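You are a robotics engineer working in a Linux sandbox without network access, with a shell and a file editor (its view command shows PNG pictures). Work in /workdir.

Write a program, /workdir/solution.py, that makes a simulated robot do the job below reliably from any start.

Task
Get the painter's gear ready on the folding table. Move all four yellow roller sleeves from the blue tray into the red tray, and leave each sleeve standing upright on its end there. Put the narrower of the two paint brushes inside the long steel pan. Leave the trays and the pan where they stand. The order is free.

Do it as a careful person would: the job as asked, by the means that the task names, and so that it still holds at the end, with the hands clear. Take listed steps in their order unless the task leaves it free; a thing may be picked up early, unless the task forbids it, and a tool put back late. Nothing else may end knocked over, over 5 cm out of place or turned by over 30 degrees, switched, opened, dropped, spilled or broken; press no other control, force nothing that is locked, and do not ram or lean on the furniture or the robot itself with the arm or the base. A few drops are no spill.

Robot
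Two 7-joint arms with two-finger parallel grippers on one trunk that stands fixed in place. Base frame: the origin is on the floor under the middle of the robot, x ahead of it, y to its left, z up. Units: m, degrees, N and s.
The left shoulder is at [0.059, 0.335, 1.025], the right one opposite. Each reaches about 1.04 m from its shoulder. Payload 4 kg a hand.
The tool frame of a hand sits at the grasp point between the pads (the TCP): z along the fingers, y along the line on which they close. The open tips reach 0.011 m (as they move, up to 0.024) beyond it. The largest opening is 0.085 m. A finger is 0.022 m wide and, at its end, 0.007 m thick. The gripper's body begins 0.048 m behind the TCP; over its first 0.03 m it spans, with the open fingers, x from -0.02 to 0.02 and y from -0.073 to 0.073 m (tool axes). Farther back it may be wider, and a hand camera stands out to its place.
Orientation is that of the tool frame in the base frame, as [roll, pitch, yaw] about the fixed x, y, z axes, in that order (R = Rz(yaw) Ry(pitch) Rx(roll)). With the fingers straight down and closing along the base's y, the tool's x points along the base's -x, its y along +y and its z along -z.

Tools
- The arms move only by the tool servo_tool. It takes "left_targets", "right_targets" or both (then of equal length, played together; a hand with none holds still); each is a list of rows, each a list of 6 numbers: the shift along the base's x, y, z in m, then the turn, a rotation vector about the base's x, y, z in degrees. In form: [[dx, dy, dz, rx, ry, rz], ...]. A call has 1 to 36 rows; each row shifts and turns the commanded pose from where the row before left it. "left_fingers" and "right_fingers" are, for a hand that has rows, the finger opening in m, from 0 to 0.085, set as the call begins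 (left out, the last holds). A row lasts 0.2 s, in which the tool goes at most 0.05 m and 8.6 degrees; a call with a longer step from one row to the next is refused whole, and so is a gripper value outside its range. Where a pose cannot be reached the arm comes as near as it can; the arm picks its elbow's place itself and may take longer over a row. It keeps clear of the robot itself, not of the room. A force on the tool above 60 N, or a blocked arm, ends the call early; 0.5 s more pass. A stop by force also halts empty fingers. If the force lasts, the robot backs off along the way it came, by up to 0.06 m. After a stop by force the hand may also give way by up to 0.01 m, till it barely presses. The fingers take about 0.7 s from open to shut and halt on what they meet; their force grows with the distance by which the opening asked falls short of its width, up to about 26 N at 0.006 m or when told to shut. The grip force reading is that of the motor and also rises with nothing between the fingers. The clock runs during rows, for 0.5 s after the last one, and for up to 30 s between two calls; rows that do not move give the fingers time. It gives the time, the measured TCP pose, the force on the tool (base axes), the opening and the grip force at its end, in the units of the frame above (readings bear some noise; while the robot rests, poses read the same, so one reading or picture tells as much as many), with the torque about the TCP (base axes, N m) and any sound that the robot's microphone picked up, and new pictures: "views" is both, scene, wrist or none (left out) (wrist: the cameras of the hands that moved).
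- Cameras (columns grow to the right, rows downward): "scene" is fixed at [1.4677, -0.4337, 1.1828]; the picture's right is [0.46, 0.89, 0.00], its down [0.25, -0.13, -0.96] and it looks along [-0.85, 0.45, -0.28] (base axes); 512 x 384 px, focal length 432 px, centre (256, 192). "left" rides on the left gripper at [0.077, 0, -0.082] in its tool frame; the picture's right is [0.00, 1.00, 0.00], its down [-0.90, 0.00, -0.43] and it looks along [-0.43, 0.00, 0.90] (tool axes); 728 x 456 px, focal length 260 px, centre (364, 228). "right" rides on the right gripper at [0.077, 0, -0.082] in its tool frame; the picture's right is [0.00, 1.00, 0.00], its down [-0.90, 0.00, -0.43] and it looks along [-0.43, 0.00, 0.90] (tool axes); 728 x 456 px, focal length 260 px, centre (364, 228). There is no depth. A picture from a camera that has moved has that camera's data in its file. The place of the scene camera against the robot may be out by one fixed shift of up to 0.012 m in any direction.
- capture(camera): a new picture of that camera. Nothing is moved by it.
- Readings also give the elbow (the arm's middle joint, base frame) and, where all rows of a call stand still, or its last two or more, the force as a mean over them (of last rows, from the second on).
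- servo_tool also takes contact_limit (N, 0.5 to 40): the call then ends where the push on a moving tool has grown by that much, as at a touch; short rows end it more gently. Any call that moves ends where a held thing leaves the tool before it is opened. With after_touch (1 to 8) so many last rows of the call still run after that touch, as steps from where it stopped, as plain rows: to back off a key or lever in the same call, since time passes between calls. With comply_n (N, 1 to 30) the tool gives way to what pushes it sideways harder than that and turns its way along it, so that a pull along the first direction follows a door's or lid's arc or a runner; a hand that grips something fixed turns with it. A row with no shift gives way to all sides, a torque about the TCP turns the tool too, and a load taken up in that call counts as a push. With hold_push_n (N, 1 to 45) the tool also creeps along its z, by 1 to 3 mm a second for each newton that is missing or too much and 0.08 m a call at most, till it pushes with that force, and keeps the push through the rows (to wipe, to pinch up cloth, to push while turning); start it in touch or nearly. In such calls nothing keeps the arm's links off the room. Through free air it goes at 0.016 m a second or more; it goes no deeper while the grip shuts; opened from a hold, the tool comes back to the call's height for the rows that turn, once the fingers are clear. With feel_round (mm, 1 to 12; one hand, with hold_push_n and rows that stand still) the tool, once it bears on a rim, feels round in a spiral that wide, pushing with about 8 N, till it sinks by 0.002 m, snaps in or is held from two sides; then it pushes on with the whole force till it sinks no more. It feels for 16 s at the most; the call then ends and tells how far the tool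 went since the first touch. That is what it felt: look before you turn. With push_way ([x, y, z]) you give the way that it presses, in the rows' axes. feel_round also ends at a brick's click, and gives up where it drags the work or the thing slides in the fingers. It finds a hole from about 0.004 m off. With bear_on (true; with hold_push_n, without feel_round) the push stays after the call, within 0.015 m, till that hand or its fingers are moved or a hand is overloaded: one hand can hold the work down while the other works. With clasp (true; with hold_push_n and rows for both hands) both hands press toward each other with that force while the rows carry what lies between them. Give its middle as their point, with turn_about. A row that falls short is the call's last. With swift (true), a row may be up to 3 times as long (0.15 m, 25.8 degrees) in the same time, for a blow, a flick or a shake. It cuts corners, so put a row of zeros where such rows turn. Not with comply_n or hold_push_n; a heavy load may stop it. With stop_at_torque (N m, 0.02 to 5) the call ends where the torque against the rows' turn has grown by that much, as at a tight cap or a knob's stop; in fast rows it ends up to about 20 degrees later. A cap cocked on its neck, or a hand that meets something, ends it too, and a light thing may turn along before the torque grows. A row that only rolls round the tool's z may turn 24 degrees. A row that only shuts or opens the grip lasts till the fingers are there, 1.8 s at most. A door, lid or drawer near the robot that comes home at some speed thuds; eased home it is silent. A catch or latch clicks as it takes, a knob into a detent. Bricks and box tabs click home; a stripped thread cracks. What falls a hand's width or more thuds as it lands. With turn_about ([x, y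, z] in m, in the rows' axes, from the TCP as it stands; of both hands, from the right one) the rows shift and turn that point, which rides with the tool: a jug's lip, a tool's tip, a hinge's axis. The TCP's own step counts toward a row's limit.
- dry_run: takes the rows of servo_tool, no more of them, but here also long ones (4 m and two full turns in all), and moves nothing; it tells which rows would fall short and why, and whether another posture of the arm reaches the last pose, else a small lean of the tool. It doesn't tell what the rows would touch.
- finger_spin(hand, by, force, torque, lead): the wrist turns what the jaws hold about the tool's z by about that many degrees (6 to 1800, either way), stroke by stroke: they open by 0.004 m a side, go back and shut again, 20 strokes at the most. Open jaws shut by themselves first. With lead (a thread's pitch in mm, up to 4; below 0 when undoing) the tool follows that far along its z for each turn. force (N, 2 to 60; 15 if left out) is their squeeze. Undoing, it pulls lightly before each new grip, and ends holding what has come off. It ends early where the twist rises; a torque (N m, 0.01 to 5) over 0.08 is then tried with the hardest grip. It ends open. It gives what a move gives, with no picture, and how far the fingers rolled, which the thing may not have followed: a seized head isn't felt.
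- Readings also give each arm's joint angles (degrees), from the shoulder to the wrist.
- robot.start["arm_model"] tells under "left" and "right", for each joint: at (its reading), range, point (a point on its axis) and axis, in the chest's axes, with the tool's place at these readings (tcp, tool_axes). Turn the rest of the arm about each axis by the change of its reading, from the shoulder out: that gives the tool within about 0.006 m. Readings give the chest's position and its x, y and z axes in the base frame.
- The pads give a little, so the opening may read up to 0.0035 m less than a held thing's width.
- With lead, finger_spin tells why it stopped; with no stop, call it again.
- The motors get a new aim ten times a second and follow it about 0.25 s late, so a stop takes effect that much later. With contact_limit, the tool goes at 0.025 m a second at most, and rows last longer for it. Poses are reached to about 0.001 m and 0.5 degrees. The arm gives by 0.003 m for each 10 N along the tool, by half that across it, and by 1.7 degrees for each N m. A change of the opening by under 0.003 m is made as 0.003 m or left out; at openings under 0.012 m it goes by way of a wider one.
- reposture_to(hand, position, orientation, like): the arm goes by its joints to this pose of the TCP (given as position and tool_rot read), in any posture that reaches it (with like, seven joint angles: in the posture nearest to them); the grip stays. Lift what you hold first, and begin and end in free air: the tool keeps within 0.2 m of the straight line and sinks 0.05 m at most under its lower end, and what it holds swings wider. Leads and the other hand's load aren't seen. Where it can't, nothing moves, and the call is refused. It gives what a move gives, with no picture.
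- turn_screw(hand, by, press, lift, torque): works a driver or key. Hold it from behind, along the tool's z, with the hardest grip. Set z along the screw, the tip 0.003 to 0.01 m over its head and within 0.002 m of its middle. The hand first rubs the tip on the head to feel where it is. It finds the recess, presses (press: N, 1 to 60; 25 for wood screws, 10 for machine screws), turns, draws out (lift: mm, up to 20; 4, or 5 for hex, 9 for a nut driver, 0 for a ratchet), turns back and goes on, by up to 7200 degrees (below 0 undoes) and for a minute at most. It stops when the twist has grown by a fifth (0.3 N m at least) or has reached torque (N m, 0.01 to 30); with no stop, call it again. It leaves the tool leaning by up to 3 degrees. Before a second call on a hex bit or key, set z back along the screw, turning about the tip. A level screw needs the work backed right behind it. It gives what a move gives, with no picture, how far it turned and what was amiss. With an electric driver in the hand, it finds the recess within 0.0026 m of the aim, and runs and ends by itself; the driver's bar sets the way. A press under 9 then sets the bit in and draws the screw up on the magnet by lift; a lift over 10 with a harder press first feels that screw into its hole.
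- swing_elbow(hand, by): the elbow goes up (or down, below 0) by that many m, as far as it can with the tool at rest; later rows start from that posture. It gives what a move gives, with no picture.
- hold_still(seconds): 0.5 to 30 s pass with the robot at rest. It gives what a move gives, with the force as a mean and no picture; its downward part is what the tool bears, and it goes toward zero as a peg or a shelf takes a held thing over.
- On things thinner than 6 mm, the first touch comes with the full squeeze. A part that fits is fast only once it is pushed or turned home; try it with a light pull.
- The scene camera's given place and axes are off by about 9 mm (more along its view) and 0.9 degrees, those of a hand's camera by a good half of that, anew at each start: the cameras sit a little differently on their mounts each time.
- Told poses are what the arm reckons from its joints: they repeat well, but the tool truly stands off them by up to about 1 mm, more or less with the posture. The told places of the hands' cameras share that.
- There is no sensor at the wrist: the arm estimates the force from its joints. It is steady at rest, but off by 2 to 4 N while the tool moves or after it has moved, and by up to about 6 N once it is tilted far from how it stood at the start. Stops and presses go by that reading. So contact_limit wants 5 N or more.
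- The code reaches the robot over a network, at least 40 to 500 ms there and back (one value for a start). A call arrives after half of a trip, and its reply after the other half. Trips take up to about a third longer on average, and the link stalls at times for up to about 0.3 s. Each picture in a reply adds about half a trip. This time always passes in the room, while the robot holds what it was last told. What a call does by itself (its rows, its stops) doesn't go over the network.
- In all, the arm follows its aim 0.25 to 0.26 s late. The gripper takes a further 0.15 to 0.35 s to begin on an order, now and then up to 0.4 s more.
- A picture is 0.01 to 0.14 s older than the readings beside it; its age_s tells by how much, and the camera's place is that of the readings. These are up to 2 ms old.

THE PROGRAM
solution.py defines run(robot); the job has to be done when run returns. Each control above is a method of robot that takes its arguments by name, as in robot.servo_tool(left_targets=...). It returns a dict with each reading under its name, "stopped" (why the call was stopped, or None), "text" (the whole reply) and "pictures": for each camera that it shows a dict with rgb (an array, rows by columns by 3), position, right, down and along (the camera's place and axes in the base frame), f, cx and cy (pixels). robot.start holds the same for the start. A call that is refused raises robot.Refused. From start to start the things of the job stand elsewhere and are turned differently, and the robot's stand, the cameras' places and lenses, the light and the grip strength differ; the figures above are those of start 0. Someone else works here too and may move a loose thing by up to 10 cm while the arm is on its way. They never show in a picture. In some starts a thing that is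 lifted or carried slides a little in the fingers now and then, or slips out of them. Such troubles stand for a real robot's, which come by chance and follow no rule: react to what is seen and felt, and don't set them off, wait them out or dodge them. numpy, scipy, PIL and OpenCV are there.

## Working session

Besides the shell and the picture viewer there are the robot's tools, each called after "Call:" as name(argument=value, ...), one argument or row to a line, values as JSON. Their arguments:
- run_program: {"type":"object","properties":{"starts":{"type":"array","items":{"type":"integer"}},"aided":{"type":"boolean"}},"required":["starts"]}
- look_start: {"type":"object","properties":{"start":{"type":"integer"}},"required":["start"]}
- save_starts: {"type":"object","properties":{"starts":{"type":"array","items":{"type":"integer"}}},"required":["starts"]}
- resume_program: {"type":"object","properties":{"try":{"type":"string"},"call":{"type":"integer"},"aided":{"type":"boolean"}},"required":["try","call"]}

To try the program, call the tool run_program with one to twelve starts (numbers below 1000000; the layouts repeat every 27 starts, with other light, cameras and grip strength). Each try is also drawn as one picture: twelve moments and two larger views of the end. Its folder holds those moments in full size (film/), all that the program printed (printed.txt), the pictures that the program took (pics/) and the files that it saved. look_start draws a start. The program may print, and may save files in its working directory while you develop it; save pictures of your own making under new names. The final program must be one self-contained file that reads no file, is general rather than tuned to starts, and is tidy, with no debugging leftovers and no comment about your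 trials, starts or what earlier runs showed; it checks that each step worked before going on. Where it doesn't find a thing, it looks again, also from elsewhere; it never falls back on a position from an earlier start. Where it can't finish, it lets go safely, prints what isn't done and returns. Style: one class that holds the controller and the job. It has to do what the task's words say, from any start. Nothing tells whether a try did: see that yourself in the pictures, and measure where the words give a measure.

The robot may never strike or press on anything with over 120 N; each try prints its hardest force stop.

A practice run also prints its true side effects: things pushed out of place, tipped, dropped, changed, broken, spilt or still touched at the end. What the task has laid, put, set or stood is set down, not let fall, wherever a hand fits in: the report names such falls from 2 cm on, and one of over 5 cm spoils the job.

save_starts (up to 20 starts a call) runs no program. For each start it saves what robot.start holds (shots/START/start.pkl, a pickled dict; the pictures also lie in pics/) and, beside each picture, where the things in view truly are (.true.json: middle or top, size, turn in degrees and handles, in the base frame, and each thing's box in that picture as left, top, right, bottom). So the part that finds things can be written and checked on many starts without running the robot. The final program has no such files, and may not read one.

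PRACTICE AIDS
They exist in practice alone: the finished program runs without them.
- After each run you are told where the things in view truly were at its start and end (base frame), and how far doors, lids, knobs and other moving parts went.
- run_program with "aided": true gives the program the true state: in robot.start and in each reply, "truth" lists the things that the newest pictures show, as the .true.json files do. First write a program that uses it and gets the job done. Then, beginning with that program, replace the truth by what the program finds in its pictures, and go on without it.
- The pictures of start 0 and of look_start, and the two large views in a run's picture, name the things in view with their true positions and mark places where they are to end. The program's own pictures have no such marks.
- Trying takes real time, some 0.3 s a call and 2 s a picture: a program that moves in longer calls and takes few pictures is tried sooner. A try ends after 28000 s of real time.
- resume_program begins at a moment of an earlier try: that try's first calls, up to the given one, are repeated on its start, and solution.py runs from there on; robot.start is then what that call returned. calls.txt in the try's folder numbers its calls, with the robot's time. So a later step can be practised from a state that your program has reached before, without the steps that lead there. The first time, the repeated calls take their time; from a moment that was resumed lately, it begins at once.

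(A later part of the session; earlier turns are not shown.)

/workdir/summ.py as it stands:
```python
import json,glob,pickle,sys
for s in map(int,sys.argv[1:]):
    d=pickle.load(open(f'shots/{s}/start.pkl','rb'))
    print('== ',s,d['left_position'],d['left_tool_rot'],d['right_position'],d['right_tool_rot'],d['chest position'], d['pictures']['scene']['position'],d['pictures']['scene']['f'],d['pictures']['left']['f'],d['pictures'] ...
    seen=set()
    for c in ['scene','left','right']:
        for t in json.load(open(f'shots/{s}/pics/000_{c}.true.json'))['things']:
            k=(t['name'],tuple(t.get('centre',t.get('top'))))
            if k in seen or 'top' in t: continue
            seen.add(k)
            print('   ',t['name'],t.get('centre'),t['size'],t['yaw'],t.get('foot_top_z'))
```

```bash
cd /workdir; python3 summ.py 14 15 16 17 18 19 20 21 22 23 24 25 26 27 28 1000 5001 77777 123456 999999 | cut -c1-200
python3 -c "
from PIL import Image
W=Image.new('RGB',(512*4,384*5))
for i,s in enumerate([14, 15, 16, 17, 18, 19, 20, 21, 22, 23, 24, 25, 26, 27, 28, 1000, 5001, 77777, 123456, 999999]):
    W.paste(Image.open(f'shots/{s}/pics/000_scene.png'),(i%4*512,i//4*384))
W.save('m_scene.png')
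"
```

```text
==  14 [0.4252, 0.1749, 1.1298] [180.0, 0.0, 180.0] [0.4147, -0.199, 1.0764] [179.9, 0.0, 180.0] [0.0, 0.0002, 1.0247] [0.0195 1.026  1.2924] 527.5 260.2 260.2
    roller sleeve [0.595, -0.11, 0.859] [0.058, 0.055, 0.23] 0.0 [0.744, 0.974]
    roller sleeve [0.595, 0.01, 0.859] [0.058, 0.055, 0.23] 0.0 [0.744, 0.974]
    roller sleeve [0.685, -0.11, 0.859] [0.058, 0.055, 0.23] 0.0 [0.744, 0.974]
    roller sleeve [0.685, 0.01, 0.859] [0.058, 0.055, 0.23] 0.0 [0.744, 0.974]
    sash brush [0.898, 0.165, 0.748] [0.242, 0.052, 0.016] 150.0 [0.739, 0.757]
    mud pan [0.63, 0.28, 0.78] [0.3, 0.11, 0.08] 90.0 [0.74, 0.82]
    brass tee bin [0.64, -0.33, 0.77] [0.19, 0.25, 0.06] 0.0 [0.74, 0.8]
    copper elbow bin [0.64, -0.05, 0.77] [0.19, 0.25, 0.06] 0.0 [0.74, 0.8]
==  15 [0.4011, 0.224, 1.1246] [-180.0, 0.0, 179.9] [0.442, -0.1276, 1.1008] [-180.0, 0.0, 180.0] [0.0001, -0.0001, 1.0246] [ 1.4551 -0.431   1.128 ] 482.4 260.2 260.2
    roller sleeve [0.595, -0.06, 0.859] [0.058, 0.055, 0.23] 0.0 [0.744, 0.974]
    roller sleeve [0.595, 0.06, 0.859] [0.058, 0.055, 0.23] 0.0 [0.744, 0.974]
    roller sleeve [0.685, -0.06, 0.859] [0.058, 0.055, 0.23] 0.0 [0.744, 0.974]
    roller sleeve [0.685, 0.06, 0.859] [0.058, 0.055, 0.23] 0.0 [0.744, 0.974]
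    sash brush [0.898, 0.215, 0.748] [0.242, 0.052, 0.016] 150.0 [0.739, 0.757]
    mud pan [0.63, 0.33, 0.78] [0.3, 0.11, 0.08] 90.0 [0.74, 0.82]
    copper elbow bin [0.64, 0.0, 0.77] [0.19, 0.25, 0.06] 0.0 [0.74, 0.8]
    brass tee bin [0.64, -0.28, 0.77] [0.19, 0.25, 0.06] 0.0 [0.74, 0.8]
==  16 [0.447, 0.1082, 1.0663] [180.0, 0.0, -180.0] [0.4713, -0.2704, 1.0403] [-179.9, 0.0, 180.0] [-0.0001, -0.0001, 1.0247] [ 1.4777 -0.4242  1.2438] 445.3 260.2 260.2
    roller sleeve [0.595, -0.16, 0.859] [0.058, 0.055, 0.23] 0.0 [0.744, 0.974]
    roller sleeve [0.595, -0.04, 0.859] [0.058, 0.055, 0.23] 0.0 [0.744, 0.974]
    roller sleeve [0.685, -0.16, 0.859] [0.058, 0.055, 0.23] 0.0 [0.744, 0.974]
    roller sleeve [0.685, -0.04, 0.859] [0.058, 0.055, 0.23] 0.0 [0.744, 0.974]
    sash brush [0.898, 0.115, 0.748] [0.242, 0.052, 0.016] 150.0 [0.739, 0.757]
    mud pan [0.63, 0.23, 0.78] [0.3, 0.11, 0.08] 90.0 [0.74, 0.82]
    brass tee bin [0.64, -0.38, 0.77] [0.19, 0.25, 0.06] 0.0 [0.74, 0.8]
    copper elbow bin [0.64, -0.1, 0.77] [0.19, 0.25, 0.06] 0.0 [0.74, 0.8]
==  17 [0.4333, 0.1543, 1.1397] [180.0, 0.0, -180.0] [0.4777, -0.2594, 1.0762] [180.0, 0.0, 180.0] [0.0001, -0.0001, 1.0248] [ 1.4286 -0.536   1.0811] 483.8 260.2 260.2
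    roller sleeve [0.595, -0.11, 0.859] [0.058, 0.055, 0.23] 0.0 [0.744, 0.974]
    roller sleeve [0.595, 0.01, 0.859] [0.058, 0.055, 0.23] 0.0 [0.744, 0.974]
    roller sleeve [0.685, -0.11, 0.859] [0.058, 0.055, 0.23] 0.0 [0.744, 0.974]
    roller sleeve [0.685, 0.01, 0.859] [0.058, 0.055, 0.23] 0.0 [0.744, 0.974]
    sash brush [0.898, 0.165, 0.748] [0.242, 0.052, 0.016] 150.0 [0.739, 0.757]
    mud pan [0.63, 0.28, 0.78] [0.3, 0.11, 0.08] 90.0 [0.74, 0.82]
    brass tee bin [0.64, -0.33, 0.77] [0.19, 0.25, 0.06] 0.0 [0.74, 0.8]
    copper elbow bin [0.64, -0.05, 0.77] [0.19, 0.25, 0.06] 0.0 [0.74, 0.8]
==  18 [0.4594, 0.2902, 1.0788] [-180.0, 0.0, 180.0] [0.4471, -0.1101, 1.0623] [179.9, 0.2, 179.8] [-0.0001, -0.0001, 1.025] [ 1.2353 -1.0003  1.3046] 527.5 260.2 260.2
    roller sleeve [0.595, -0.01, 0.859] [0.058, 0.055, 0.23] 0.0 [0.744, 0.974]
    roller sleeve [0.595, 0.11, 0.859] [0.058, 0.055, 0.23] 0.0 [0.744, 0.974]
    roller sleeve [0.685, -0.01, 0.859] [0.058, 0.055, 0.23] 0.0 [0.744, 0.974]
    roller sleeve [0.685, 0.11, 0.859] [0.058, 0.055, 0.23] 0.0 [0.744, 0.974]
    sash brush [0.898, 0.265, 0.748] [0.242, 0.052, 0.016] 150.0 [0.739, 0.757]
    mud pan [0.63, 0.38, 0.78] [0.3, 0.11, 0.08] 90.0 [0.74, 0.82]
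    brass tee bin [0.64, -0.23, 0.77] [0.19, 0.25, 0.06] 0.0 [0.74, 0.8]
    copper elbow bin [0.64, 0.05, 0.77] [0.19, 0.25, 0.06] 0.0 [0.74, 0.8]
==  19 [0.5243, 0.1397, 1.0338] [179.9, 0.0, 179.8] [0.4216, -0.1835, 1.0803] [-180.0, 0.0, -180.0] [0.0001, 0.0, 1.0249] [ 1.0536 -0.8355  1.129 ] 479.7 260.2 260.2
    roller sleeve [0.595, -0.11, 0.859] [0.058, 0.055, 0.23] 0.0 [0.744, 0.974]
    roller sleeve [0.595, 0.01, 0.859] [0.058, 0.055, 0.23] 0.0 [0.744, 0.974]
    roller sleeve [0.685, -0.11, 0.859] [0.058, 0.055, 0.23] 0.0 [0.744, 0.974]
    roller sleeve [0.685, 0.01, 0.859] [0.058, 0.055, 0.23] 0.0 [0.744, 0.974]
    sash brush [0.898, 0.165, 0.748] [0.242, 0.052, 0.016] 150.0 [0.739, 0.757]
    mud pan [0.63, 0.28, 0.78] [0.3, 0.11, 0.08] 90.0 [0.74, 0.82]
    copper elbow bin [0.64, -0.05, 0.77] [0.19, 0.25, 0.06] 0.0 [0.74, 0.8]
    brass tee bin [0.64, -0.33, 0.77] [0.19, 0.25, 0.06] 0.0 [0.74, 0.8]
==  20 [0.503, 0.2053, 1.0555] [-180.0, 0.1, -180.0] [0.4305, -0.1614, 1.0622] [-180.0, 0.0, -180.0] [-0.0001, 0.0, 1.025] [ 1.4359 -0.5095  1.1328] 488.5 260.2 260.2
    roller sleeve [0.595, -0.11, 0.859] [0.058, 0.055, 0.23] 0.0 [0.744, 0.974]
    roller sleeve [0.595, 0.01, 0.859] [0.058, 0.055, 0.23] 0.0 [0.744, 0.974]
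    roller sleeve [0.685, -0.11, 0.859] [0.058, 0.055, 0.23] 0.0 [0.744, 0.974]
    roller sleeve [0.685, 0.01, 0.859] [0.058, 0.055, 0.23] 0.0 [0.744, 0.974]
    sash brush [0.898, 0.165, 0.748] [0.242, 0.052, 0.016] 150.0 [0.739, 0.757]
    mud pan [0.63, 0.28, 0.78] [0.3, 0.11, 0.08] 90.0 [0.74, 0.82]
    copper elbow bin [0.64, -0.05, 0.77] [0.19, 0.25, 0.06] 0.0 [0.74, 0.8]
    brass tee bin [0.64, -0.33, 0.77] [0.19, 0.25, 0.06] 0.0 [0.74, 0.8]
==  21 [0.4919, 0.2303, 1.0509] [-179.9, 0.0, 180.0] [0.4457, -0.1125, 1.0386] [-179.9, -0.1, -179.9] [-0.0003, 0.0, 1.0249] [ 1.1066 -0.6909  1.1988] 457.5 260.2 260.2
    roller sleeve [0.595, -0.01, 0.859] [0.058, 0.055, 0.23] 0.0 [0.744, 0.974]
    roller sleeve [0.595, 0.11, 0.859] [0.058, 0.055, 0.23] 0.0 [0.744, 0.974]
    roller sleeve [0.685, -0.01, 0.859] [0.058, 0.055, 0.23] 0.0 [0.744, 0.974]
    roller sleeve [0.685, 0.11, 0.859] [0.058, 0.055, 0.23] 0.0 [0.744, 0.974]
    sash brush [0.898, 0.265, 0.748] [0.242, 0.052, 0.016] 150.0 [0.739, 0.757]
    mud pan [0.63, 0.38, 0.78] [0.3, 0.11, 0.08] 90.0 [0.74, 0.82]
    brass tee bin [0.64, -0.23, 0.77] [0.19, 0.25, 0.06] 0.0 [0.74, 0.8]
    copper elbow bin [0.64, 0.05, 0.77] [0.19, 0.25, 0.06] 0.0 [0.74, 0.8]
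==  22 [0.493, 0.2291, 1.0652] [-180.0, 0.1, 180.0] [0.4344, -0.1509, 1.1233] [180.0, 0.1, 180.0] [-0.0001, -0.0, 1.0249] [ 1.4616 -0.3807  1.2072] 434.6 260.2 260.2
    roller sleeve [0.595, -0.06, 0.859] [0.058, 0.055, 0.23] 0.0 [0.744, 0.974]
    roller sleeve [0.595, 0.06, 0.859] [0.058, 0.055, 0.23] 0.0 [0.744, 0.974]
    roller sleeve [0.685, -0.06, 0.859] [0.058, 0.055, 0.23] 0.0 [0.744, 0.974]
    roller sleeve [0.685, 0.06, 0.859] [0.058, 0.055, 0.23] 0.0 [0.744, 0.974]
    sash brush [0.898, 0.215, 0.748] [0.242, 0.052, 0.016] 150.0 [0.739, 0.757]
    mud pan [0.63, 0.33, 0.78] [0.3, 0.11, 0.08] 90.0 [0.74, 0.82]
    copper elbow bin [0.64, 0.0, 0.77] [0.19, 0.25, 0.06] 0.0 [0.74, 0.8]
    brass tee bin [0.64, -0.28, 0.77] [0.19, 0.25, 0.06] 0.0 [0.74, 0.8]
==  23 [0.52, 0.1574, 1.0336] [180.0, 0.0, -180.0] [0.4598, -0.2899, 1.1073] [180.0, 0.1, -180.0] [-0.0, 0.0001, 1.0248] [ 1.278  -0.7419  1.1296] 435.4 260.2 260.2
    roller sleeve [0.595, -0.16, 0.859] [0.058, 0.055, 0.23] 0.0 [0.744, 0.974]
    roller sleeve [0.595, -0.04, 0.859] [0.058, 0.055, 0.23] 0.0 [0.744, 0.974]
    roller sleeve [0.685, -0.16, 0.859] [0.058, 0.055, 0.23] 0.0 [0.744, 0.974]
    roller sleeve [0.685, -0.04, 0.859] [0.058, 0.055, 0.23] 0.0 [0.744, 0.974]
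    sash brush [0.898, 0.115, 0.748] [0.242, 0.052, 0.016] 150.0 [0.739, 0.757]
    mud pan [0.63, 0.23, 0.78] [0.3, 0.11, 0.08] 90.0 [0.74, 0.82]
    copper elbow bin [0.64, -0.1, 0.77] [0.19, 0.25, 0.06] 0.0 [0.74, 0.8]
    brass tee bin [0.64, -0.38, 0.77] [0.19, 0.25, 0.06] 0.0 [0.74, 0.8]
==  24 [0.4274, 0.1691, 1.1225] [180.0, 0.0, 179.9] [0.3995, -0.2275, 1.0945] [-180.0, 0.1, 180.0] [-0.0002, -0.0001, 1.0247] [0.2024 0.7451 1.1918] 477.4 260.2 260.2
    roller sleeve [0.595, -0.11, 0.859] [0.058, 0.055, 0.23] 0.0 [0.744, 0.974]
    roller sleeve [0.595, 0.01, 0.859] [0.058, 0.055, 0.23] 0.0 [0.744, 0.974]
    roller sleeve [0.685, -0.11, 0.859] [0.058, 0.055, 0.23] 0.0 [0.744, 0.974]
    roller sleeve [0.685, 0.01, 0.859] [0.058, 0.055, 0.23] 0.0 [0.744, 0.974]
    sash brush [0.898, 0.165, 0.748] [0.242, 0.052, 0.016] 150.0 [0.739, 0.757]
    mud pan [0.63, 0.28, 0.78] [0.3, 0.11, 0.08] 90.0 [0.74, 0.82]
    brass tee bin [0.64, -0.33, 0.77] [0.19, 0.25, 0.06] 0.0 [0.74, 0.8]
==  25 [0.4227, 0.1821, 1.1254] [179.9, 0.0, -179.9] [0.4332, -0.1532, 1.0585] [-180.0, 0.0, 180.0] [-0.0, 0.0001, 1.0246] [ 1.4167 -0.4408  1.1258] 464.2 260.2 260.2
    roller sleeve [0.595, -0.01, 0.859] [0.058, 0.055, 0.23] 0.0 [0.744, 0.974]
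    roller sleeve [0.595, 0.11, 0.859] [0.058, 0.055, 0.23] 0.0 [0.744, 0.974]
    roller sleeve [0.685, -0.01, 0.859] [0.058, 0.055, 0.23] 0.0 [0.744, 0.974]
    roller sleeve [0.685, 0.11, 0.859] [0.058, 0.055, 0.23] 0.0 [0.744, 0.974]
    sash brush [0.898, 0.265, 0.748] [0.242, 0.052, 0.016] 150.0 [0.739, 0.757]
    mud pan [0.63, 0.38, 0.78] [0.3, 0.11, 0.08] 90.0 [0.74, 0.82]
    brass tee bin [0.64, -0.23, 0.77] [0.19, 0.25, 0.06] 0.0 [0.74, 0.8]
    copper elbow bin [0.64, 0.05, 0.77] [0.19, 0.25, 0.06] 0.0 [0.74, 0.8]
==  26 [0.4375, 0.1417, 1.0847] [-180.0, 0.0, 180.0] [0.4643, -0.2825, 1.0501] [-180.0, 0.0, 179.9] [0.0, 0.0001, 1.0248] [-0.1183  0.883   1.3872] 527.5 260.2 260.2
    roller sleeve [0.595, -0.11, 0.859] [0.058, 0.055, 0.23] 0.0 [0.744, 0.974]
    roller sleeve [0.595, 0.01, 0.859] [0.058, 0.055, 0.23] 0.0 [0.744, 0.974]
    roller sleeve [0.685, -0.11, 0.859] [0.058, 0.055, 0.23] 0.0 [0.744, 0.974]
    roller sleeve [0.685, 0.01, 0.859] [0.058, 0.055, 0.23] 0.0 [0.744, 0.974]
    sash brush [0.898, 0.165, 0.748] [0.242, 0.052, 0.016] 150.0 [0.739, 0.757]
    mud pan [0.63, 0.28, 0.78] [0.3, 0.11, 0.08] 90.0 [0.74, 0.82]
    brass tee bin [0.64, -0.33, 0.77] [0.19, 0.25, 0.06] 0.0 [0.74, 0.8]
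    copper elbow bin [0.64, -0.05, 0.77] [0.19, 0.25, 0.06] 0.0 [0.74, 0.8]
==  27 [0.5168, 0.1682, 1.0401] [-180.0, 0.0, 180.0] [0.4294, -0.1633, 1.1002] [179.9, 0.0, -180.0] [-0.0001, 0.0, 1.0248] [ 1.1232 -1.1767  1.2033] 527.5 260.2 260.2
    roller sleeve [0.595, -0.11, 0.859] [0.058, 0.055, 0.23] 0.0 [0.744, 0.974]
    roller sleeve [0.595, 0.01, 0.859] [0.058, 0.055, 0.23] 0.0 [0.744, 0.974]
    roller sleeve [0.685, -0.11, 0.859] [0.058, 0.055, 0.23] 0.0 [0.744, 0.974]
    roller sleeve [0.685, 0.01, 0.859] [0.058, 0.055, 0.23] 0.0 [0.744, 0.974]
    sash brush [0.898, 0.165, 0.748] [0.242, 0.052, 0.016] 150.0 [0.739, 0.757]
    mud pan [0.63, 0.28, 0.78] [0.3, 0.11, 0.08] 90.0 [0.74, 0.82]
    copper elbow bin [0.64, -0.05, 0.77] [0.19, 0.25, 0.06] 0.0 [0.74, 0.8]
    brass tee bin [0.64, -0.33, 0.77] [0.19, 0.25, 0.06] 0.0 [0.74, 0.8]
==  28 [0.4292, 0.1649, 1.1279] [180.0, 0.0, -180.0] [0.4246, -0.1767, 1.0674] [180.0, 0.0, 180.0] [0.0, -0.0, 1.0248] [ 1.0464 -0.8305  1.1628] 480.6 260.2 260.2
    roller sleeve [0.595, -0.11, 0.859] [0.058, 0.055, 0.23] 0.0 [0.744, 0.974]
    roller sleeve [0.595, 0.01, 0.859] [0.058, 0.055, 0.23] 0.0 [0.744, 0.974]
    roller sleeve [0.685, -0.11, 0.859] [0.058, 0.055, 0.23] 0.0 [0.744, 0.974]
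    roller sleeve [0.685, 0.01, 0.859] [0.058, 0.055, 0.23] 0.0 [0.744, 0.974]
    sash brush [0.898, 0.165, 0.748] [0.242, 0.052, 0.016] 150.0 [0.739, 0.757]
    mud pan [0.63, 0.28, 0.78] [0.3, 0.11, 0.08] 90.0 [0.74, 0.82]
    copper elbow bin [0.64, -0.05, 0.77] [0.19, 0.25, 0.06] 0.0 [0.74, 0.8]
    brass tee bin [0.64, -0.33, 0.77] [0.19, 0.25, 0.06] 0.0 [0.74, 0.8]
==  1000 [0.4152, 0.1971, 1.0713] [179.9, 0.1, -179.9] [0.4649, -0.2818, 1.0382] [179.9, 0.0, 179.8] [-0.0001, -0.0, 1.025] [ 1.4703 -0.4483  1.1439] 426.2 260.2 260.2
    roller sleeve [0.595, -0.11, 0.859] [0.058, 0.055, 0.23] 0.0 [0.744, 0.974]
    roller sleeve [0.595, 0.01, 0.859] [0.058, 0.055, 0.23] 0.0 [0.744, 0.974]
    roller sleeve [0.685, -0.11, 0.859] [0.058, 0.055, 0.23] 0.0 [0.744, 0.974]
    roller sleeve [0.685, 0.01, 0.859] [0.058, 0.055, 0.23] 0.0 [0.744, 0.974]
    sash brush [0.898, 0.165, 0.748] [0.242, 0.052, 0.016] 150.0 [0.739, 0.757]
    mud pan [0.63, 0.28, 0.78] [0.3, 0.11, 0.08] 90.0 [0.74, 0.82]
    brass tee bin [0.64, -0.33, 0.77] [0.19, 0.25, 0.06] 0.0 [0.74, 0.8]
    copper elbow bin [0.64, -0.05, 0.77] [0.19, 0.25, 0.06] 0.0 [0.74, 0.8]
==  5001 [0.4453, 0.1134, 1.1255] [-180.0, 0.1, 180.0] [0.3984, -0.2301, 1.0999] [-180.0, 0.1, 179.9] [0.0001, -0.0001, 1.0248] [ 1.1366 -0.8206  1.2084] 477.6 260.2 260.2
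    roller sleeve [0.595, -0.16, 0.859] [0.058, 0.055, 0.23] 0.0 [0.744, 0.974]
    roller sleeve [0.595, -0.04, 0.859] [0.058, 0.055, 0.23] 0.0 [0.744, 0.974]
    roller sleeve [0.685, -0.16, 0.859] [0.058, 0.055, 0.23] 0.0 [0.744, 0.974]
    roller sleeve [0.685, -0.04, 0.859] [0.058, 0.055, 0.23] 0.0 [0.744, 0.974]
    sash brush [0.898, 0.115, 0.748] [0.242, 0.052, 0.016] 150.0 [0.739, 0.757]
    mud pan [0.63, 0.23, 0.78] [0.3, 0.11, 0.08] 90.0 [0.74, 0.82]
    copper elbow bin [0.64, -0.1, 0.77] [0.19, 0.25, 0.06] 0.0 [0.74, 0.8]
    brass tee bin [0.64, -0.38, 0.77] [0.19, 0.25, 0.06] 0.0 [0.74, 0.8]
==  77777 [0.4421, 0.1271, 1.0717] [-180.0, 0.0, -180.0] [0.4681, -0.2766, 1.0932] [179.9, 0.0, 179.9] [0.0, -0.0001, 1.0249] [ 1.3889 -0.5821  1.1053] 478.6 260.2 260.2
    roller sleeve [0.595, -0.11, 0.859] [0.058, 0.055, 0.23] 0.0 [0.744, 0.974]
    roller sleeve [0.595, 0.01, 0.859] [0.058, 0.055, 0.23] 0.0 [0.744, 0.974]
    roller sleeve [0.685, -0.11, 0.859] [0.058, 0.055, 0.23] 0.0 [0.744, 0.974]
    roller sleeve [0.685, 0.01, 0.859] [0.058, 0.055, 0.23] 0.0 [0.744, 0.974]
    sash brush [0.898, 0.165, 0.748] [0.242, 0.052, 0.016] 150.0 [0.739, 0.757]
    mud pan [0.63, 0.28, 0.78] [0.3, 0.11, 0.08] 90.0 [0.74, 0.82]
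    brass tee bin [0.64, -0.33, 0.77] [0.19, 0.25, 0.06] 0.0 [0.74, 0.8]
    copper elbow bin [0.64, -0.05, 0.77] [0.19, 0.25, 0.06] 0.0 [0.74, 0.8]
==  123456 [0.4374, 0.143, 1.1255] [180.0, 0.0, -179.9] [0.4825, -0.2508, 1.0701] [-179.8, 0.1, 179.9] [0.0, 0.0, 1.0247] [ 1.4333 -0.6445  1.0876] 487.0 260.2 260.2
    roller sleeve [0.645, -0.16, 0.859] [0.058, 0.055, 0.23] 0.0 [0.744, 0.974]
    roller sleeve [0.645, -0.04, 0.859] [0.058, 0.055, 0.23] 0.0 [0.744, 0.974]
    roller sleeve [0.735, -0.16, 0.859] [0.058, 0.055, 0.23] 0.0 [0.744, 0.974]
    roller sleeve [0.735, -0.04, 0.859] [0.058, 0.055, 0.23] 0.0 [0.744, 0.974]
    sash brush [0.948, 0.115, 0.748] [0.242, 0.052, 0.016] 150.0 [0.739, 0.757]
    mud pan [0.68, 0.23, 0.78] [0.3, 0.11, 0.08] 90.0 [0.74, 0.82]
    brass tee bin [0.69, -0.38, 0.77] [0.19, 0.25, 0.06] 0.0 [0.74, 0.8]
    copper elbow bin [0.69, -0.1, 0.77] [0.19, 0.25, 0.06] 0.0 [0.74, 0.8]
==  999999 [0.4332, 0.154, 1.055] [180.0, 0.0, -180.0] [0.4057, -0.2162, 1.1105] [179.9, 0.0, -179.9] [-0.0001, -0.0001, 1.0249] [ 1.288  -1.0582  1.3413] 527.5 260.2 260.2
    roller sleeve [0.595, -0.11, 0.859] [0.058, 0.055, 0.23] 0.0 [0.744, 0.974]
    roller sleeve [0.595, 0.01, 0.859] [0.058, 0.055, 0.23] 0.0 [0.744, 0.974]
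    roller sleeve [0.685, -0.11, 0.859] [0.058, 0.055, 0.23] 0.0 [0.744, 0.974]
    roller sleeve [0.685, 0.01, 0.859] [0.058, 0.055, 0.23] 0.0 [0.744, 0.974]
    sash brush [0.898, 0.165, 0.748] [0.242, 0.052, 0.016] 150.0 [0.739, 0.757]
    mud pan [0.63, 0.28, 0.78] [0.3, 0.11, 0.08] 90.0 [0.74, 0.82]
    copper elbow bin [0.64, -0.05, 0.77] [0.19, 0.25, 0.06] 0.0 [0.74, 0.8]
    brass tee bin [0.64, -0.33, 0.77] [0.19, 0.25, 0.06] 0.0 [0.74, 0.8]
```

View /workdir/m_scene.png

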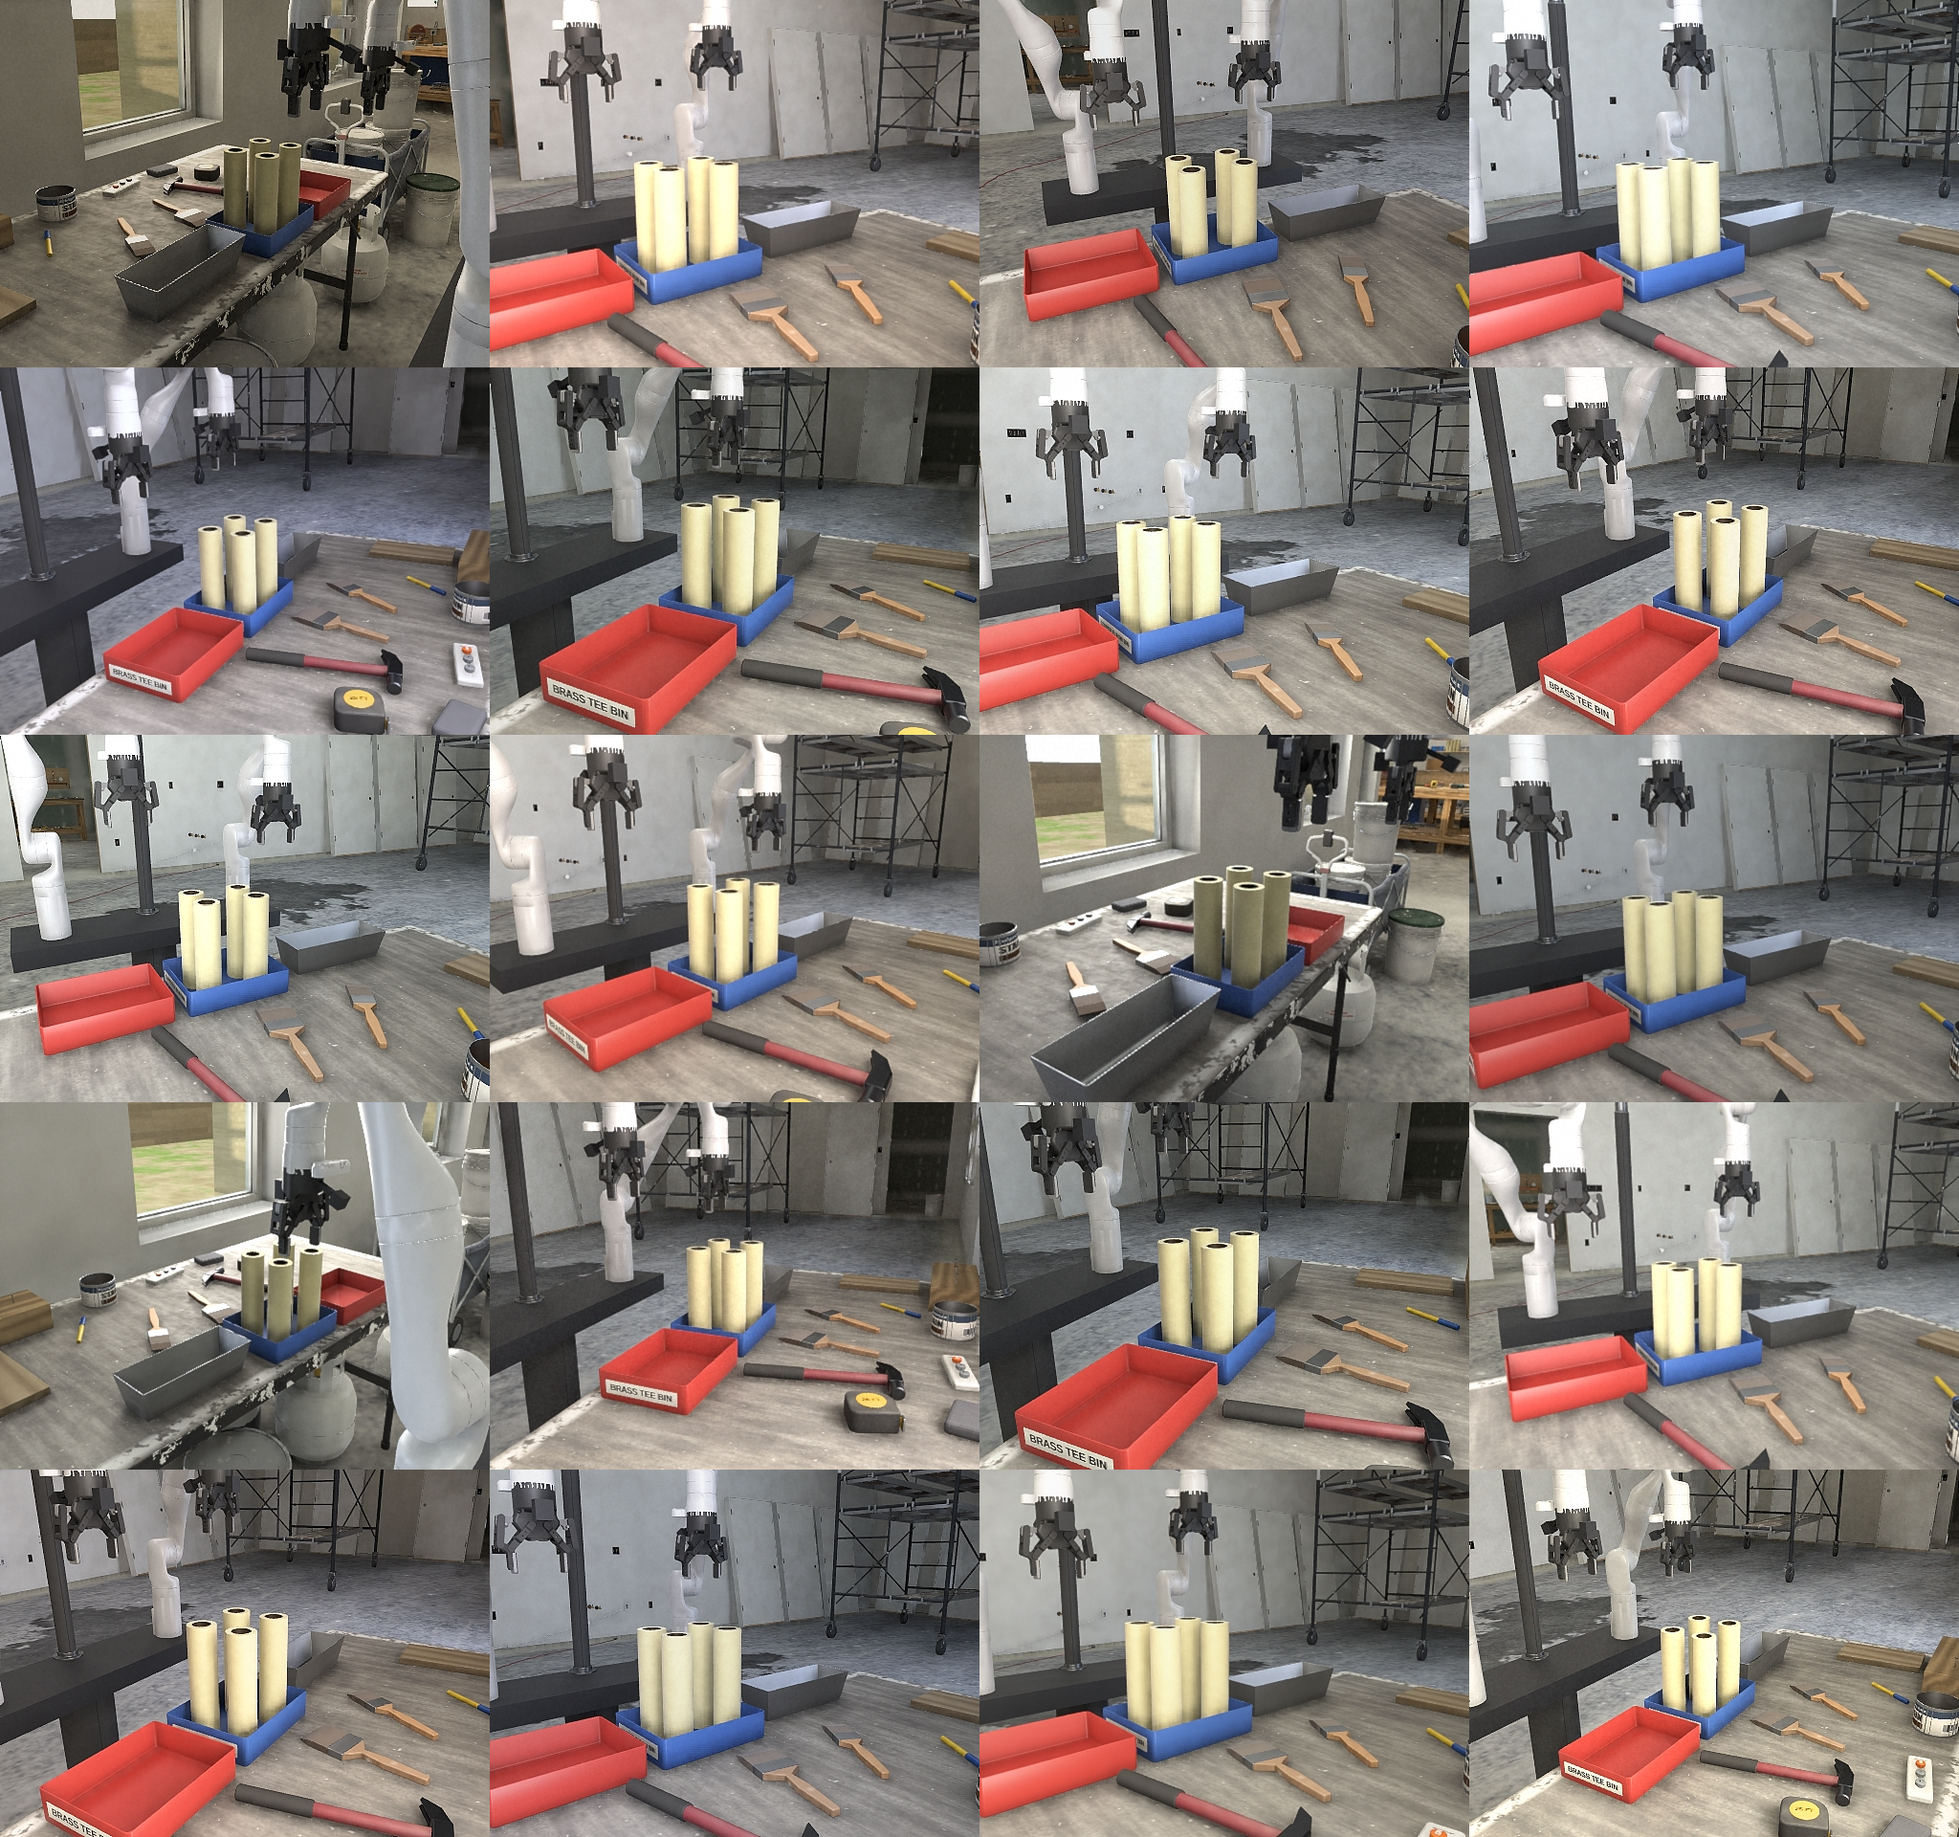

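```bash
mkdir -p /workdir/dev && cd /workdir && cat > dev/base.py <<'E'
import numpy as np, pickle, time
from scipy.spatial.transform import Rotation as Rot
def rpy(a): return Rot.from_euler('xyz',a,degrees=True).as_matrix()
def ori(head,tilt,spin=0):
    return (Rot.from_euler('z',head,degrees=True)*Rot.from_euler('y',-tilt,degrees=True)*Rot.from_euler('x',180,degrees=True)*Rot.from_euler('z',spin,degrees=True)).as_matrix()
class B:
    def __init__(s,robot):
        s.r=robot; s.st=dict(robot.start); s.log=[]
    def upd(s,rep):
        s.st.update(rep); return rep
    def pose(s,h): return np.array(s.st[h+'_position']),rpy(s.st[h+'_tool_rot'])
    def rows(s,h,p,R,step=0.04,ang=8):
        p0,R0=s.pose(h)
        d=np.array(p)-p0; w=Rot.from_matrix(R@R0.T).as_rotvec(degrees=True)
        n=int(max(1,np.ceil(np.linalg.norm(d)/step),np.ceil(np.linalg.norm(w)/ang)))
        return [list(map(float,np.r_[d,w]/n))]*n
    def move(s,h,p,R=None,f=None,step=0.04,ang=8,**k):
        if R is None: R=s.pose(h)[1]
        rows=s.rows(h,p,R,step,ang)
        while rows:
            a={h+'_targets':rows[:36]}; rows=rows[36:]
            if f is not None: a[h+'_fingers']=f
            rep=s.upd(s.r.servo_tool(**a,**k))
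            if rep['stopped']: print('stopped',rep['stopped']); break
        p1,R1=s.pose(h)
        print(h,'at',p1,'err mm',np.round((p1-p)*1000,1),'deg',round(np.degrees(Rot.from_matrix(R@R1.T).magnitude()),2),s.st[h+'_joint angles'],'F',s.st[h+'_wrist_force'],'T',s.st[h+'_torque'],'o',s.st[h+'_opening'],s.st[h+'_grip_force'],'t',s.st['clock'])
        return rep
    def grip(s,h,f,n=1):
        rep=s.upd(s.r.servo_tool(**{h+'_targets':[[0]*6]*n,h+'_fingers':f}))
        print('grip',s.st[h+'_opening'],s.st[h+'_grip_force'],s.st[h+'_wrist_force'],rep['stopped']); return rep
    def snap(s,h,tag=''):
        rep=s.r.capture(camera=h)
        pic=dict(rep['pictures'][h]); pic['hand']=h; pic['tag']=tag
        if h!='scene': pic['tcp'],pic['R']=s.pose(h); pic['opening']=s.st[h+'_opening']
        s.log.append(pic); return rep
    def save(s): pickle.dump(s.log,open('views.pkl','wb'))
E
cat > dev/e1.py <<'E'
def run(robot):
    b=B(robot)
    for h,sg in (('left',1),('right',-1)):
        p,R=b.pose(h)
        p=np.array([0.45,sg*0.28,1.12])
        b.move(h,p,ori(180+sg*90,0))
        b.move(h,p,ori(0,0))
    h='right'
    for p,o in [((0.55,-0.33,1.10),(0,25)),((0.65,-0.33,1.10),(0,25)),((0.62,-0.15,1.10),(15,25)),((0.62,-0.03,1.10),(25,35)),((0.55,-0.2,1.10),(0,45)),((0.6,-0.25,1.10),(0,25,-60)),((0.6,-0.25,1.10),(0,25,60))]:
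        b.move(h,p,ori(*o)); rep=b.snap(h)
    print(rep['text']); print(rep.keys())
    b.move(h,(0.45,-0.33,1.12),ori(0,25))
    h='left'
    for p,o in [((0.55,0.28,1.10),(0,25)),((0.65,0.28,1.10),(0,25)),((0.78,0.15,1.08),(-15,40)),((0.84,0.2,0.92),(-30,35)),((0.84,0.2,0.85),(-30,35)),((0.63,0.3,0.95),(-90,15)),((0.63,0.3,0.88),(-90,0))]:
        b.move(h,p,ori(*o)); b.snap(h)
    r=robot.dry_run(left_targets=[[0.4,0,0,0,0,0]]); print(r)
    r=robot.dry_run(left_targets=[[0.0,0,0.1,0,0,0]]); print(r)
    b.grip(h,0.02); b.snap(h); b.snap('scene')
    rep=b.grip(h,0.0); b.snap(h)
    print(rep['text']); print({k:v for k,v in rep.items() if k!='text'})
    b.save()
E
cat dev/base.py dev/e1.py > solution.py
```

```text
(no output)
```

Call:
run_program(
  starts=[0],
)

```text
start 0: the program ran to its end; ended at 46 s after 40 calls; force stops 0; side effects: none; picture: runs/003_start0/film.png
truly, at the start (base frame, m): roller sleeve middle [0.595, -0.11, 0.859], turned 0.0 degrees; brass tee bin top [0.64, -0.33, 0.744], turned 0.0 degrees; roller sleeve middle [0.595, 0.01, 0.859], turned 0.0 degrees; roller sleeve middle [0.685, -0.11, 0.859], turned 0.0 degrees; roller sleeve middle [0.685, 0.01, 0.859], turned 0.0 degrees; sash brush middle [0.898, 0.165, 0.748], turned 150.0 degrees; mud pan middle [0.63, 0.28, 0.78], turned 90.0 degrees; brass tee bin middle [0.64, -0.33, 0.77], turned 0.0 degrees; copper elbow bin middle [0.64, -0.05, 0.77], turned 0.0 degrees
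truly, at the end (base frame, m): roller sleeve middle [0.595, -0.11, 0.859], turned 0.0 degrees; brass tee bin top [0.64, -0.33, 0.744], turned 0.0 degrees; roller sleeve middle [0.595, 0.01, 0.859], turned 0.0 degrees; roller sleeve middle [0.685, -0.11, 0.859], turned 0.0 degrees; roller sleeve middle [0.685, 0.01, 0.859], turned 0.0 degrees; sash brush middle [0.898, 0.165, 0.748], turned 150.0 degrees; mud pan middle [0.63, 0.28, 0.78], turned 90.0 degrees; copper elbow bin middle [0.64, -0.05, 0.77], turned 0.0 degrees; brass tee bin middle [0.64, -0.33, 0.77], turned 0.0 degrees; wide paint brush middle [0.904, -0.032, 0.748], turned 168.0 degrees; marker middle [1.041, 0.311, 0.746], turned -35.0 degrees; oak tread sample middle [0.95, 0.58, 0.75], turned 3.0 degrees
truly, parts that move: left nail slides from 0 (shut) to 26 (open) mm: 0 at the start, 0 to 0 on the way, 0 at the end; heat pump remote power button slides from 0 (shut) to 3 (open) mm: -0 at the start, -0 to -0 on the way, -0 at the end
t 41.5
left at [0.6308 0.2998 0.8808] err mm [ 0.8 -0.2  0.8] deg 0.41 [-16.4, 49.6, -39.2, 72.0, 30.7, 68.6, 66.4] F [-0.3, -2.2, 2.2] T [0.27, 0.0, 0.12] o 0.0851 0.1 t 42.6
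{'stopped': None, 'text': 'left hand would fall short: row 1 (row 1: joint 4 at its end (1 is at the shoulder); short by 0.252 m and 0.0 degrees; no clear posture reaches the last pose from here)', 'left hand would fall short': 'row 1 (row 1: joint 4 at its end (1 is at the shoulder); short by 0.252 m and 0.0 degrees; no clear posture reaches the last pose from here)', 'pictures': {}}
{'stopped': None, 'text': 'every row is in reach', 'every row is in reach': '', 'pictures': {}}
grip 0.0196 0.1 [0.6, -1.6, 1.9] None
grip 0.0 21.1 [0.5, -1.6, 2.0] None
clock: 46.0
left_position: [0.6304, 0.2995, 0.8798]
left_tool_rot: [-180.0, -0.5, -90.0]
left_wrist_force: [0.5, -1.6, 2.0]
left_mean force: [0.35, -1.64, 1.98]
left_torque: [0.17, 0.15, 0.11]
left_opening: 0.0
left_grip_force: 21.1
left_joint angles: [-16.3, 49.7, -39.2, 72.0, 30.7, 68.6, 66.4]
left_elbow: [0.364, 0.4258, 1.3001]
right_position: [0.4505, -0.3306, 1.12]
right_tool_rot: [180.0, -25.1, 0.2]
right_wrist_force: [0.8, -0.1, 1.2]
right_mean force: [0.92, -0.21, 1.23]
right_torque: [0.08, 0.17, 0.04]
right_opening: 0.0851
right_grip_force: 0.1
right_joint angles: [-14.9, -7.0, -12.3, 104.6, -3.1, 57.2, 3.7]
right_elbow: [0.0069, -0.3221, 1.4419]
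left joints allow a turn about the tool's z of: [120.0, -290.0]
chest position: [0.0002, 0.0001, 1.0246]
chest axes: [[1.0, 0.0, 0.0], [0.0, 1.0, 0.0], [0.0, 0.0, 1.0]]
{'stopped': None, 'clock': 46.0, 'left_position': [0.6304, 0.2995, 0.8798], 'left_tool_rot': [-180.0, -0.5, -90.0], 'left_wrist_force': [0.5, -1.6, 2.0], 'left_mean force': [0.35, -1.64, 1.98], 'left_torque': [0.17, 0.15, 0.11], 'left_opening': 0.0, 'left_grip_force': 21.1, 'left_joint angles': [-16.3, 49.7, -39.2, 72.0, 30.7, 68.6, 66.4], 'left_elbow': [0.364, 0.4258, 1.3001], 'right_position': [0.4505, -0.3306, 1.12], 'right_tool_rot': [180.0, -25.1, 0.2], 'right_wrist_force': [0.8, -0.1, 1.2], 'right_mean force': [0.92, -0.21, 1.23], 'right_torque': [0.08, 0.17, 0.04], 'right_opening': 0.0851, 'right_grip_force': 0.1, 'right_joint angles': [-14.9, -7.0, -12.3, 104.6, -3.1, 57.2, 3.7], 'right_elbow': [0.0069, -0.3221, 1.4419], "left joints allow a turn about the tool's z of": [120.0, -290.0], 'chest position': [0.0002, 0.0001, 1.0246], 'chest axes': [[1.0, 0.0, 0.0], [0.0, 1.0, 0.0], [0.0, 0.0, 1.0]], 'pictures': {}}
```

```bash
cd /workdir; ls -R runs/003_start0 | head -60; cat runs/003_start0/printed.txt | head -30 | cut -c1-260; cat runs/003_start0/calls.txt | head -8 | cut -c1-200
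```

```text
runs/003_start0:
calls.txt
film
film.png
pics
printed.txt
solution.py
views.pkl

runs/003_start0/film:
00_0s.png
01_6s.png
02_12s.png
03_12s.png
04_17s.png
05_24s.png
06_30s.png
07_36s.png
08_42s.png
09_42s.png
10_45s.png
11_46s.png

runs/003_start0/pics:
000_left.json
000_left.png
000_right.json
000_right.png
000_scene.json
000_scene.png
008_right.json
008_right.png
010_right.json
010_right.png
013_right.json
013_right.png
015_right.json
015_right.png
017_right.json
017_right.png
020_right.json
020_right.png
022_right.json
022_right.png
026_left.json
026_left.png
028_left.json
028_left.png
031_left.json
031_left.png
033_left.json
033_left.png
035_left.json
035_left.png
038_left.json
038_left.png
040_left.json
040_left.png
044_left.json
044_left.png
left at [0.45   0.2813 1.1201] err mm [0.  1.3 0.1] deg 0.32 [-13.2, 12.4, -25.9, 80.2, 5.2, 88.5, 77.7] F [-0.6, 0.5, 0.3] T [-0.16, -0.16, 0.04] o 0.0851 0.2 t 3.0
left at [0.4498 0.2785 1.12  ] err mm [-0.2 -1.5  0. ] deg 0.42 [-3.1, 11.6, -13.0, 80.1, 2.3, 88.8, -9.8] F [-1.9, -0.9, -0.2] T [0.02, -0.22, 0.12] o 0.0851 0.0 t 6.0
right at [ 0.4502 -0.2798  1.121 ] err mm [0.2 0.2 1. ] deg 0.32 [-27.4, 15.6, -46.9, 79.6, 11.4, 89.3, 71.3] F [1.3, 0.0, -1.3] T [-0.19, 0.15, -0.01] o 0.0851 0.0 t 8.9
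right at [ 0.4498 -0.2803  1.1186] err mm [-0.2 -0.3 -1.4] deg 0.28 [-15.3, 13.0, -29.2, 80.1, 6.1, 88.7, -13.4] F [1.3, 0.8, 0.7] T [-0.19, 0.07, 0.03] o 0.0851 0.1 t 11.9
right at [ 0.551  -0.3296  1.1014] err mm [1.  0.4 1.4] deg 0.26 [-22.5, 8.5, -25.9, 93.3, 5.6, 54.1, -4.4] F [1.2, 1.6, 1.1] T [-0.18, 0.1, -0.15] o 0.0851 0.0 t 13.3
right at [ 0.6492 -0.3299  1.0991] err mm [-0.8  0.1 -0.9] deg 0.2 [-17.2, 22.6, -26.5, 76.3, 14.4, 58.6, -10.3] F [-0.4, 0.4, 0.5] T [-0.08, 0.0, -0.12] o 0.0851 0.1 t 14.7
right at [ 0.6206 -0.1509  1.1006] err mm [ 0.6 -0.9  0.6] deg 0.28 [-1.8, 23.2, -31.6, 76.2, 19.0, 59.5, -16.3] F [1.7, 2.7, 2.3] T [-0.4, 0.12, -0.14] o 0.0851 0.0 t 17.1
right at [ 0.6201 -0.0295  1.0997] err mm [ 0.1  0.5 -0.3] deg 0.28 [8.6, 24.3, -31.7, 79.8, 24.5, 46.1, -21.0] F [-0.2, 1.8, 0.9] T [-0.3, -0.12, 0.03] o 0.0851 0.0 t 18.6
right at [ 0.5498 -0.1988  1.1004] err mm [-0.2  1.2  0.4] deg 0.25 [7.8, 2.4, -18.2, 111.2, 38.7, 30.3, -53.3] F [0.9, 0.9, 2.0] T [-0.17, 0.18, -0.02] o 0.0851 0.1 t 21.1
right at [ 0.5996 -0.2504  1.1007] err mm [-0.4 -0.4  0.7] deg 0.58 [-18.3, 18.8, -40.5, 83.8, 22.6, 58.6, 34.3] F [0.5, -0.2, 1.9] T [-0.13, 0.23, 0.1] o 0.0851 0.1 t 24.3
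right at [ 0.5993 -0.2503  1.1009] err mm [-0.7 -0.3  0.9] deg 0.44 [-0.6, 15.6, -15.1, 83.9, 10.9, 57.2, -77.1] F [0.4, 0.9, 1.1] T [-0.19, -0.02, -0.03] o 0.0851 0.0 t 28.2
taken
dict_keys(['stopped', 'text', 'taken', 'pictures'])
right at [ 0.4502 -0.3308  1.1201] err mm [ 0.2 -0.8  0.1] deg 0.42 [-15.0, -7.2, -12.1, 104.7, -3.3, 57.0, 4.0] F [1.2, 1.1, 1.4] T [-0.14, 0.16, -0.1] o 0.0851 0.0 t 30.5
left at [0.5503 0.2803 1.1006] err mm [0.3 0.3 0.6] deg 0.35 [-2.9, 8.1, -12.3, 93.2, 6.6, 54.6, -11.8] F [-3.1, 0.1, 0.8] T [-0.08, -0.5, 0.06] o 0.0851 0.1 t 31.9
left at [0.65   0.28   1.0995] err mm [ 0.   0.  -0.5] deg 0.26 [-0.9, 21.5, -10.9, 75.7, 9.1, 58.7, -11.6] F [-1.2, 0.2, 3.0] T [-0.24, -0.09, 0.07] o 0.0851 0.1 t 33.1
left at [0.7796 0.1521 1.0803] err mm [-0.4  2.1  0.3] deg 0.4 [5.0, 34.6, -15.9, 67.1, 14.2, 39.3, -7.6] F [-0.8, 2.1, 0.3] T [-0.51, -0.31, -0.21] o 0.0851 0.1 t 35.6
left at [0.8407 0.1988 0.922 ] err mm [ 0.7 -1.2  2. ] deg 0.38 [-7.7, 55.5, -28.3, 56.7, 11.6, 39.2, 20.7] F [-2.4, 1.6, 1.2] T [-0.33, -0.35, -0.18] o 0.0851 0.1 t 37.2
left at [0.8399 0.1992 0.8477] err mm [-0.1 -0.8 -2.3] deg 0.39 [-7.3, 60.0, -26.4, 61.3, 12.6, 30.2, 20.9] F [-1.2, 1.4, 2.5] T [-0.36, -0.15, -0.17] o 0.0851 0.0 t 39.1
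left at [0.6295 0.3004 0.9504] err mm [-0.5  0.4  0.4] deg 0.28 [-26.8, 48.8, -48.6, 66.3, 20.4, 74.9, 75.6] F [-0.2, 0.1, 1.9] T [0.07, 0.06, 0.02] o 0.0851 0.0 t 41.5
left at [0.6308 0.2998 0.8808] err mm [ 0.8 -0.2  0.8] deg 0.41 [-16.4, 49.6, -39.2, 72.0, 30.7, 68.6, 66.4] F [-0.3, -2.2, 2.2] T [0.27, 0.0, 0.12] o 0.0851 0.1 t 42.6
{'stopped': None, 'text': 'left hand would fall short: row 1 (row 1: joint 4 at its end (1 is at the shoulder); short by 0.252 m and 0.0 degrees; no clear posture reaches the last pose from here)', 'left hand would fall short': 'row 1 (row 1: joint 4 at its en
{'stopped': None, 'text': 'every row is in reach', 'every row is in reach': '', 'pictures': {}}
grip 0.0196 0.1 [0.6, -1.6, 1.9] None
grip 0.0 21.1 [0.5, -1.6, 2.0] None
clock: 46.0
left_position: [0.6304, 0.2995, 0.8798]
left_tool_rot: [-180.0, -0.5, -90.0]
left_wrist_force: [0.5, -1.6, 2.0]
left_mean force: [0.35, -1.64, 1.98]
1 3.0 s servo_tool
2 6.0 s servo_tool
3 8.9 s servo_tool
4 11.9 s servo_tool
5 13.3 s servo_tool
6 13.3 s capture
7 14.7 s servo_tool
8 14.8 s capture
```

```bash
cd /workdir; cat > dev/mont.py <<'E'
import sys,pickle
from PIL import Image,ImageDraw
def mont(ims,cols,out,scale=1.0,labels=None):
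    ims=[Image.fromarray(i) if not isinstance(i,Image.Image) else i for i in ims]
    ims=[i.resize((int(i.width*scale),int(i.height*scale)),Image.LANCZOS) if scale!=1 else i for i in ims]
    w=max(i.width for i in ims);h=max(i.height for i in ims)
    W=Image.new('RGB',(w*cols,h*((len(ims)+cols-1)//cols)))
    for k,i in enumerate(ims):
        W.paste(i,(k%cols*w,k//cols*h))
        ImageDraw.Draw(W).text((k%cols*w+3,k//cols*h+3),str(labels[k] if labels else k),fill=(255,0,255))
    W.save(out)
if __name__=='__main__':
    v=pickle.load(open(sys.argv[1],'rb')); idx=list(map(int,sys.argv[4:])) or range(len(v))
    mont([v[i]['rgb'] for i in idx],int(sys.argv[2]),'m.png',float(sys.argv[3]),list(idx))
E
python3 dev/mont.py runs/003_start0/views.pkl 2 1 0 2 3 6 9 11 12 14
```

```text
(no output)
```

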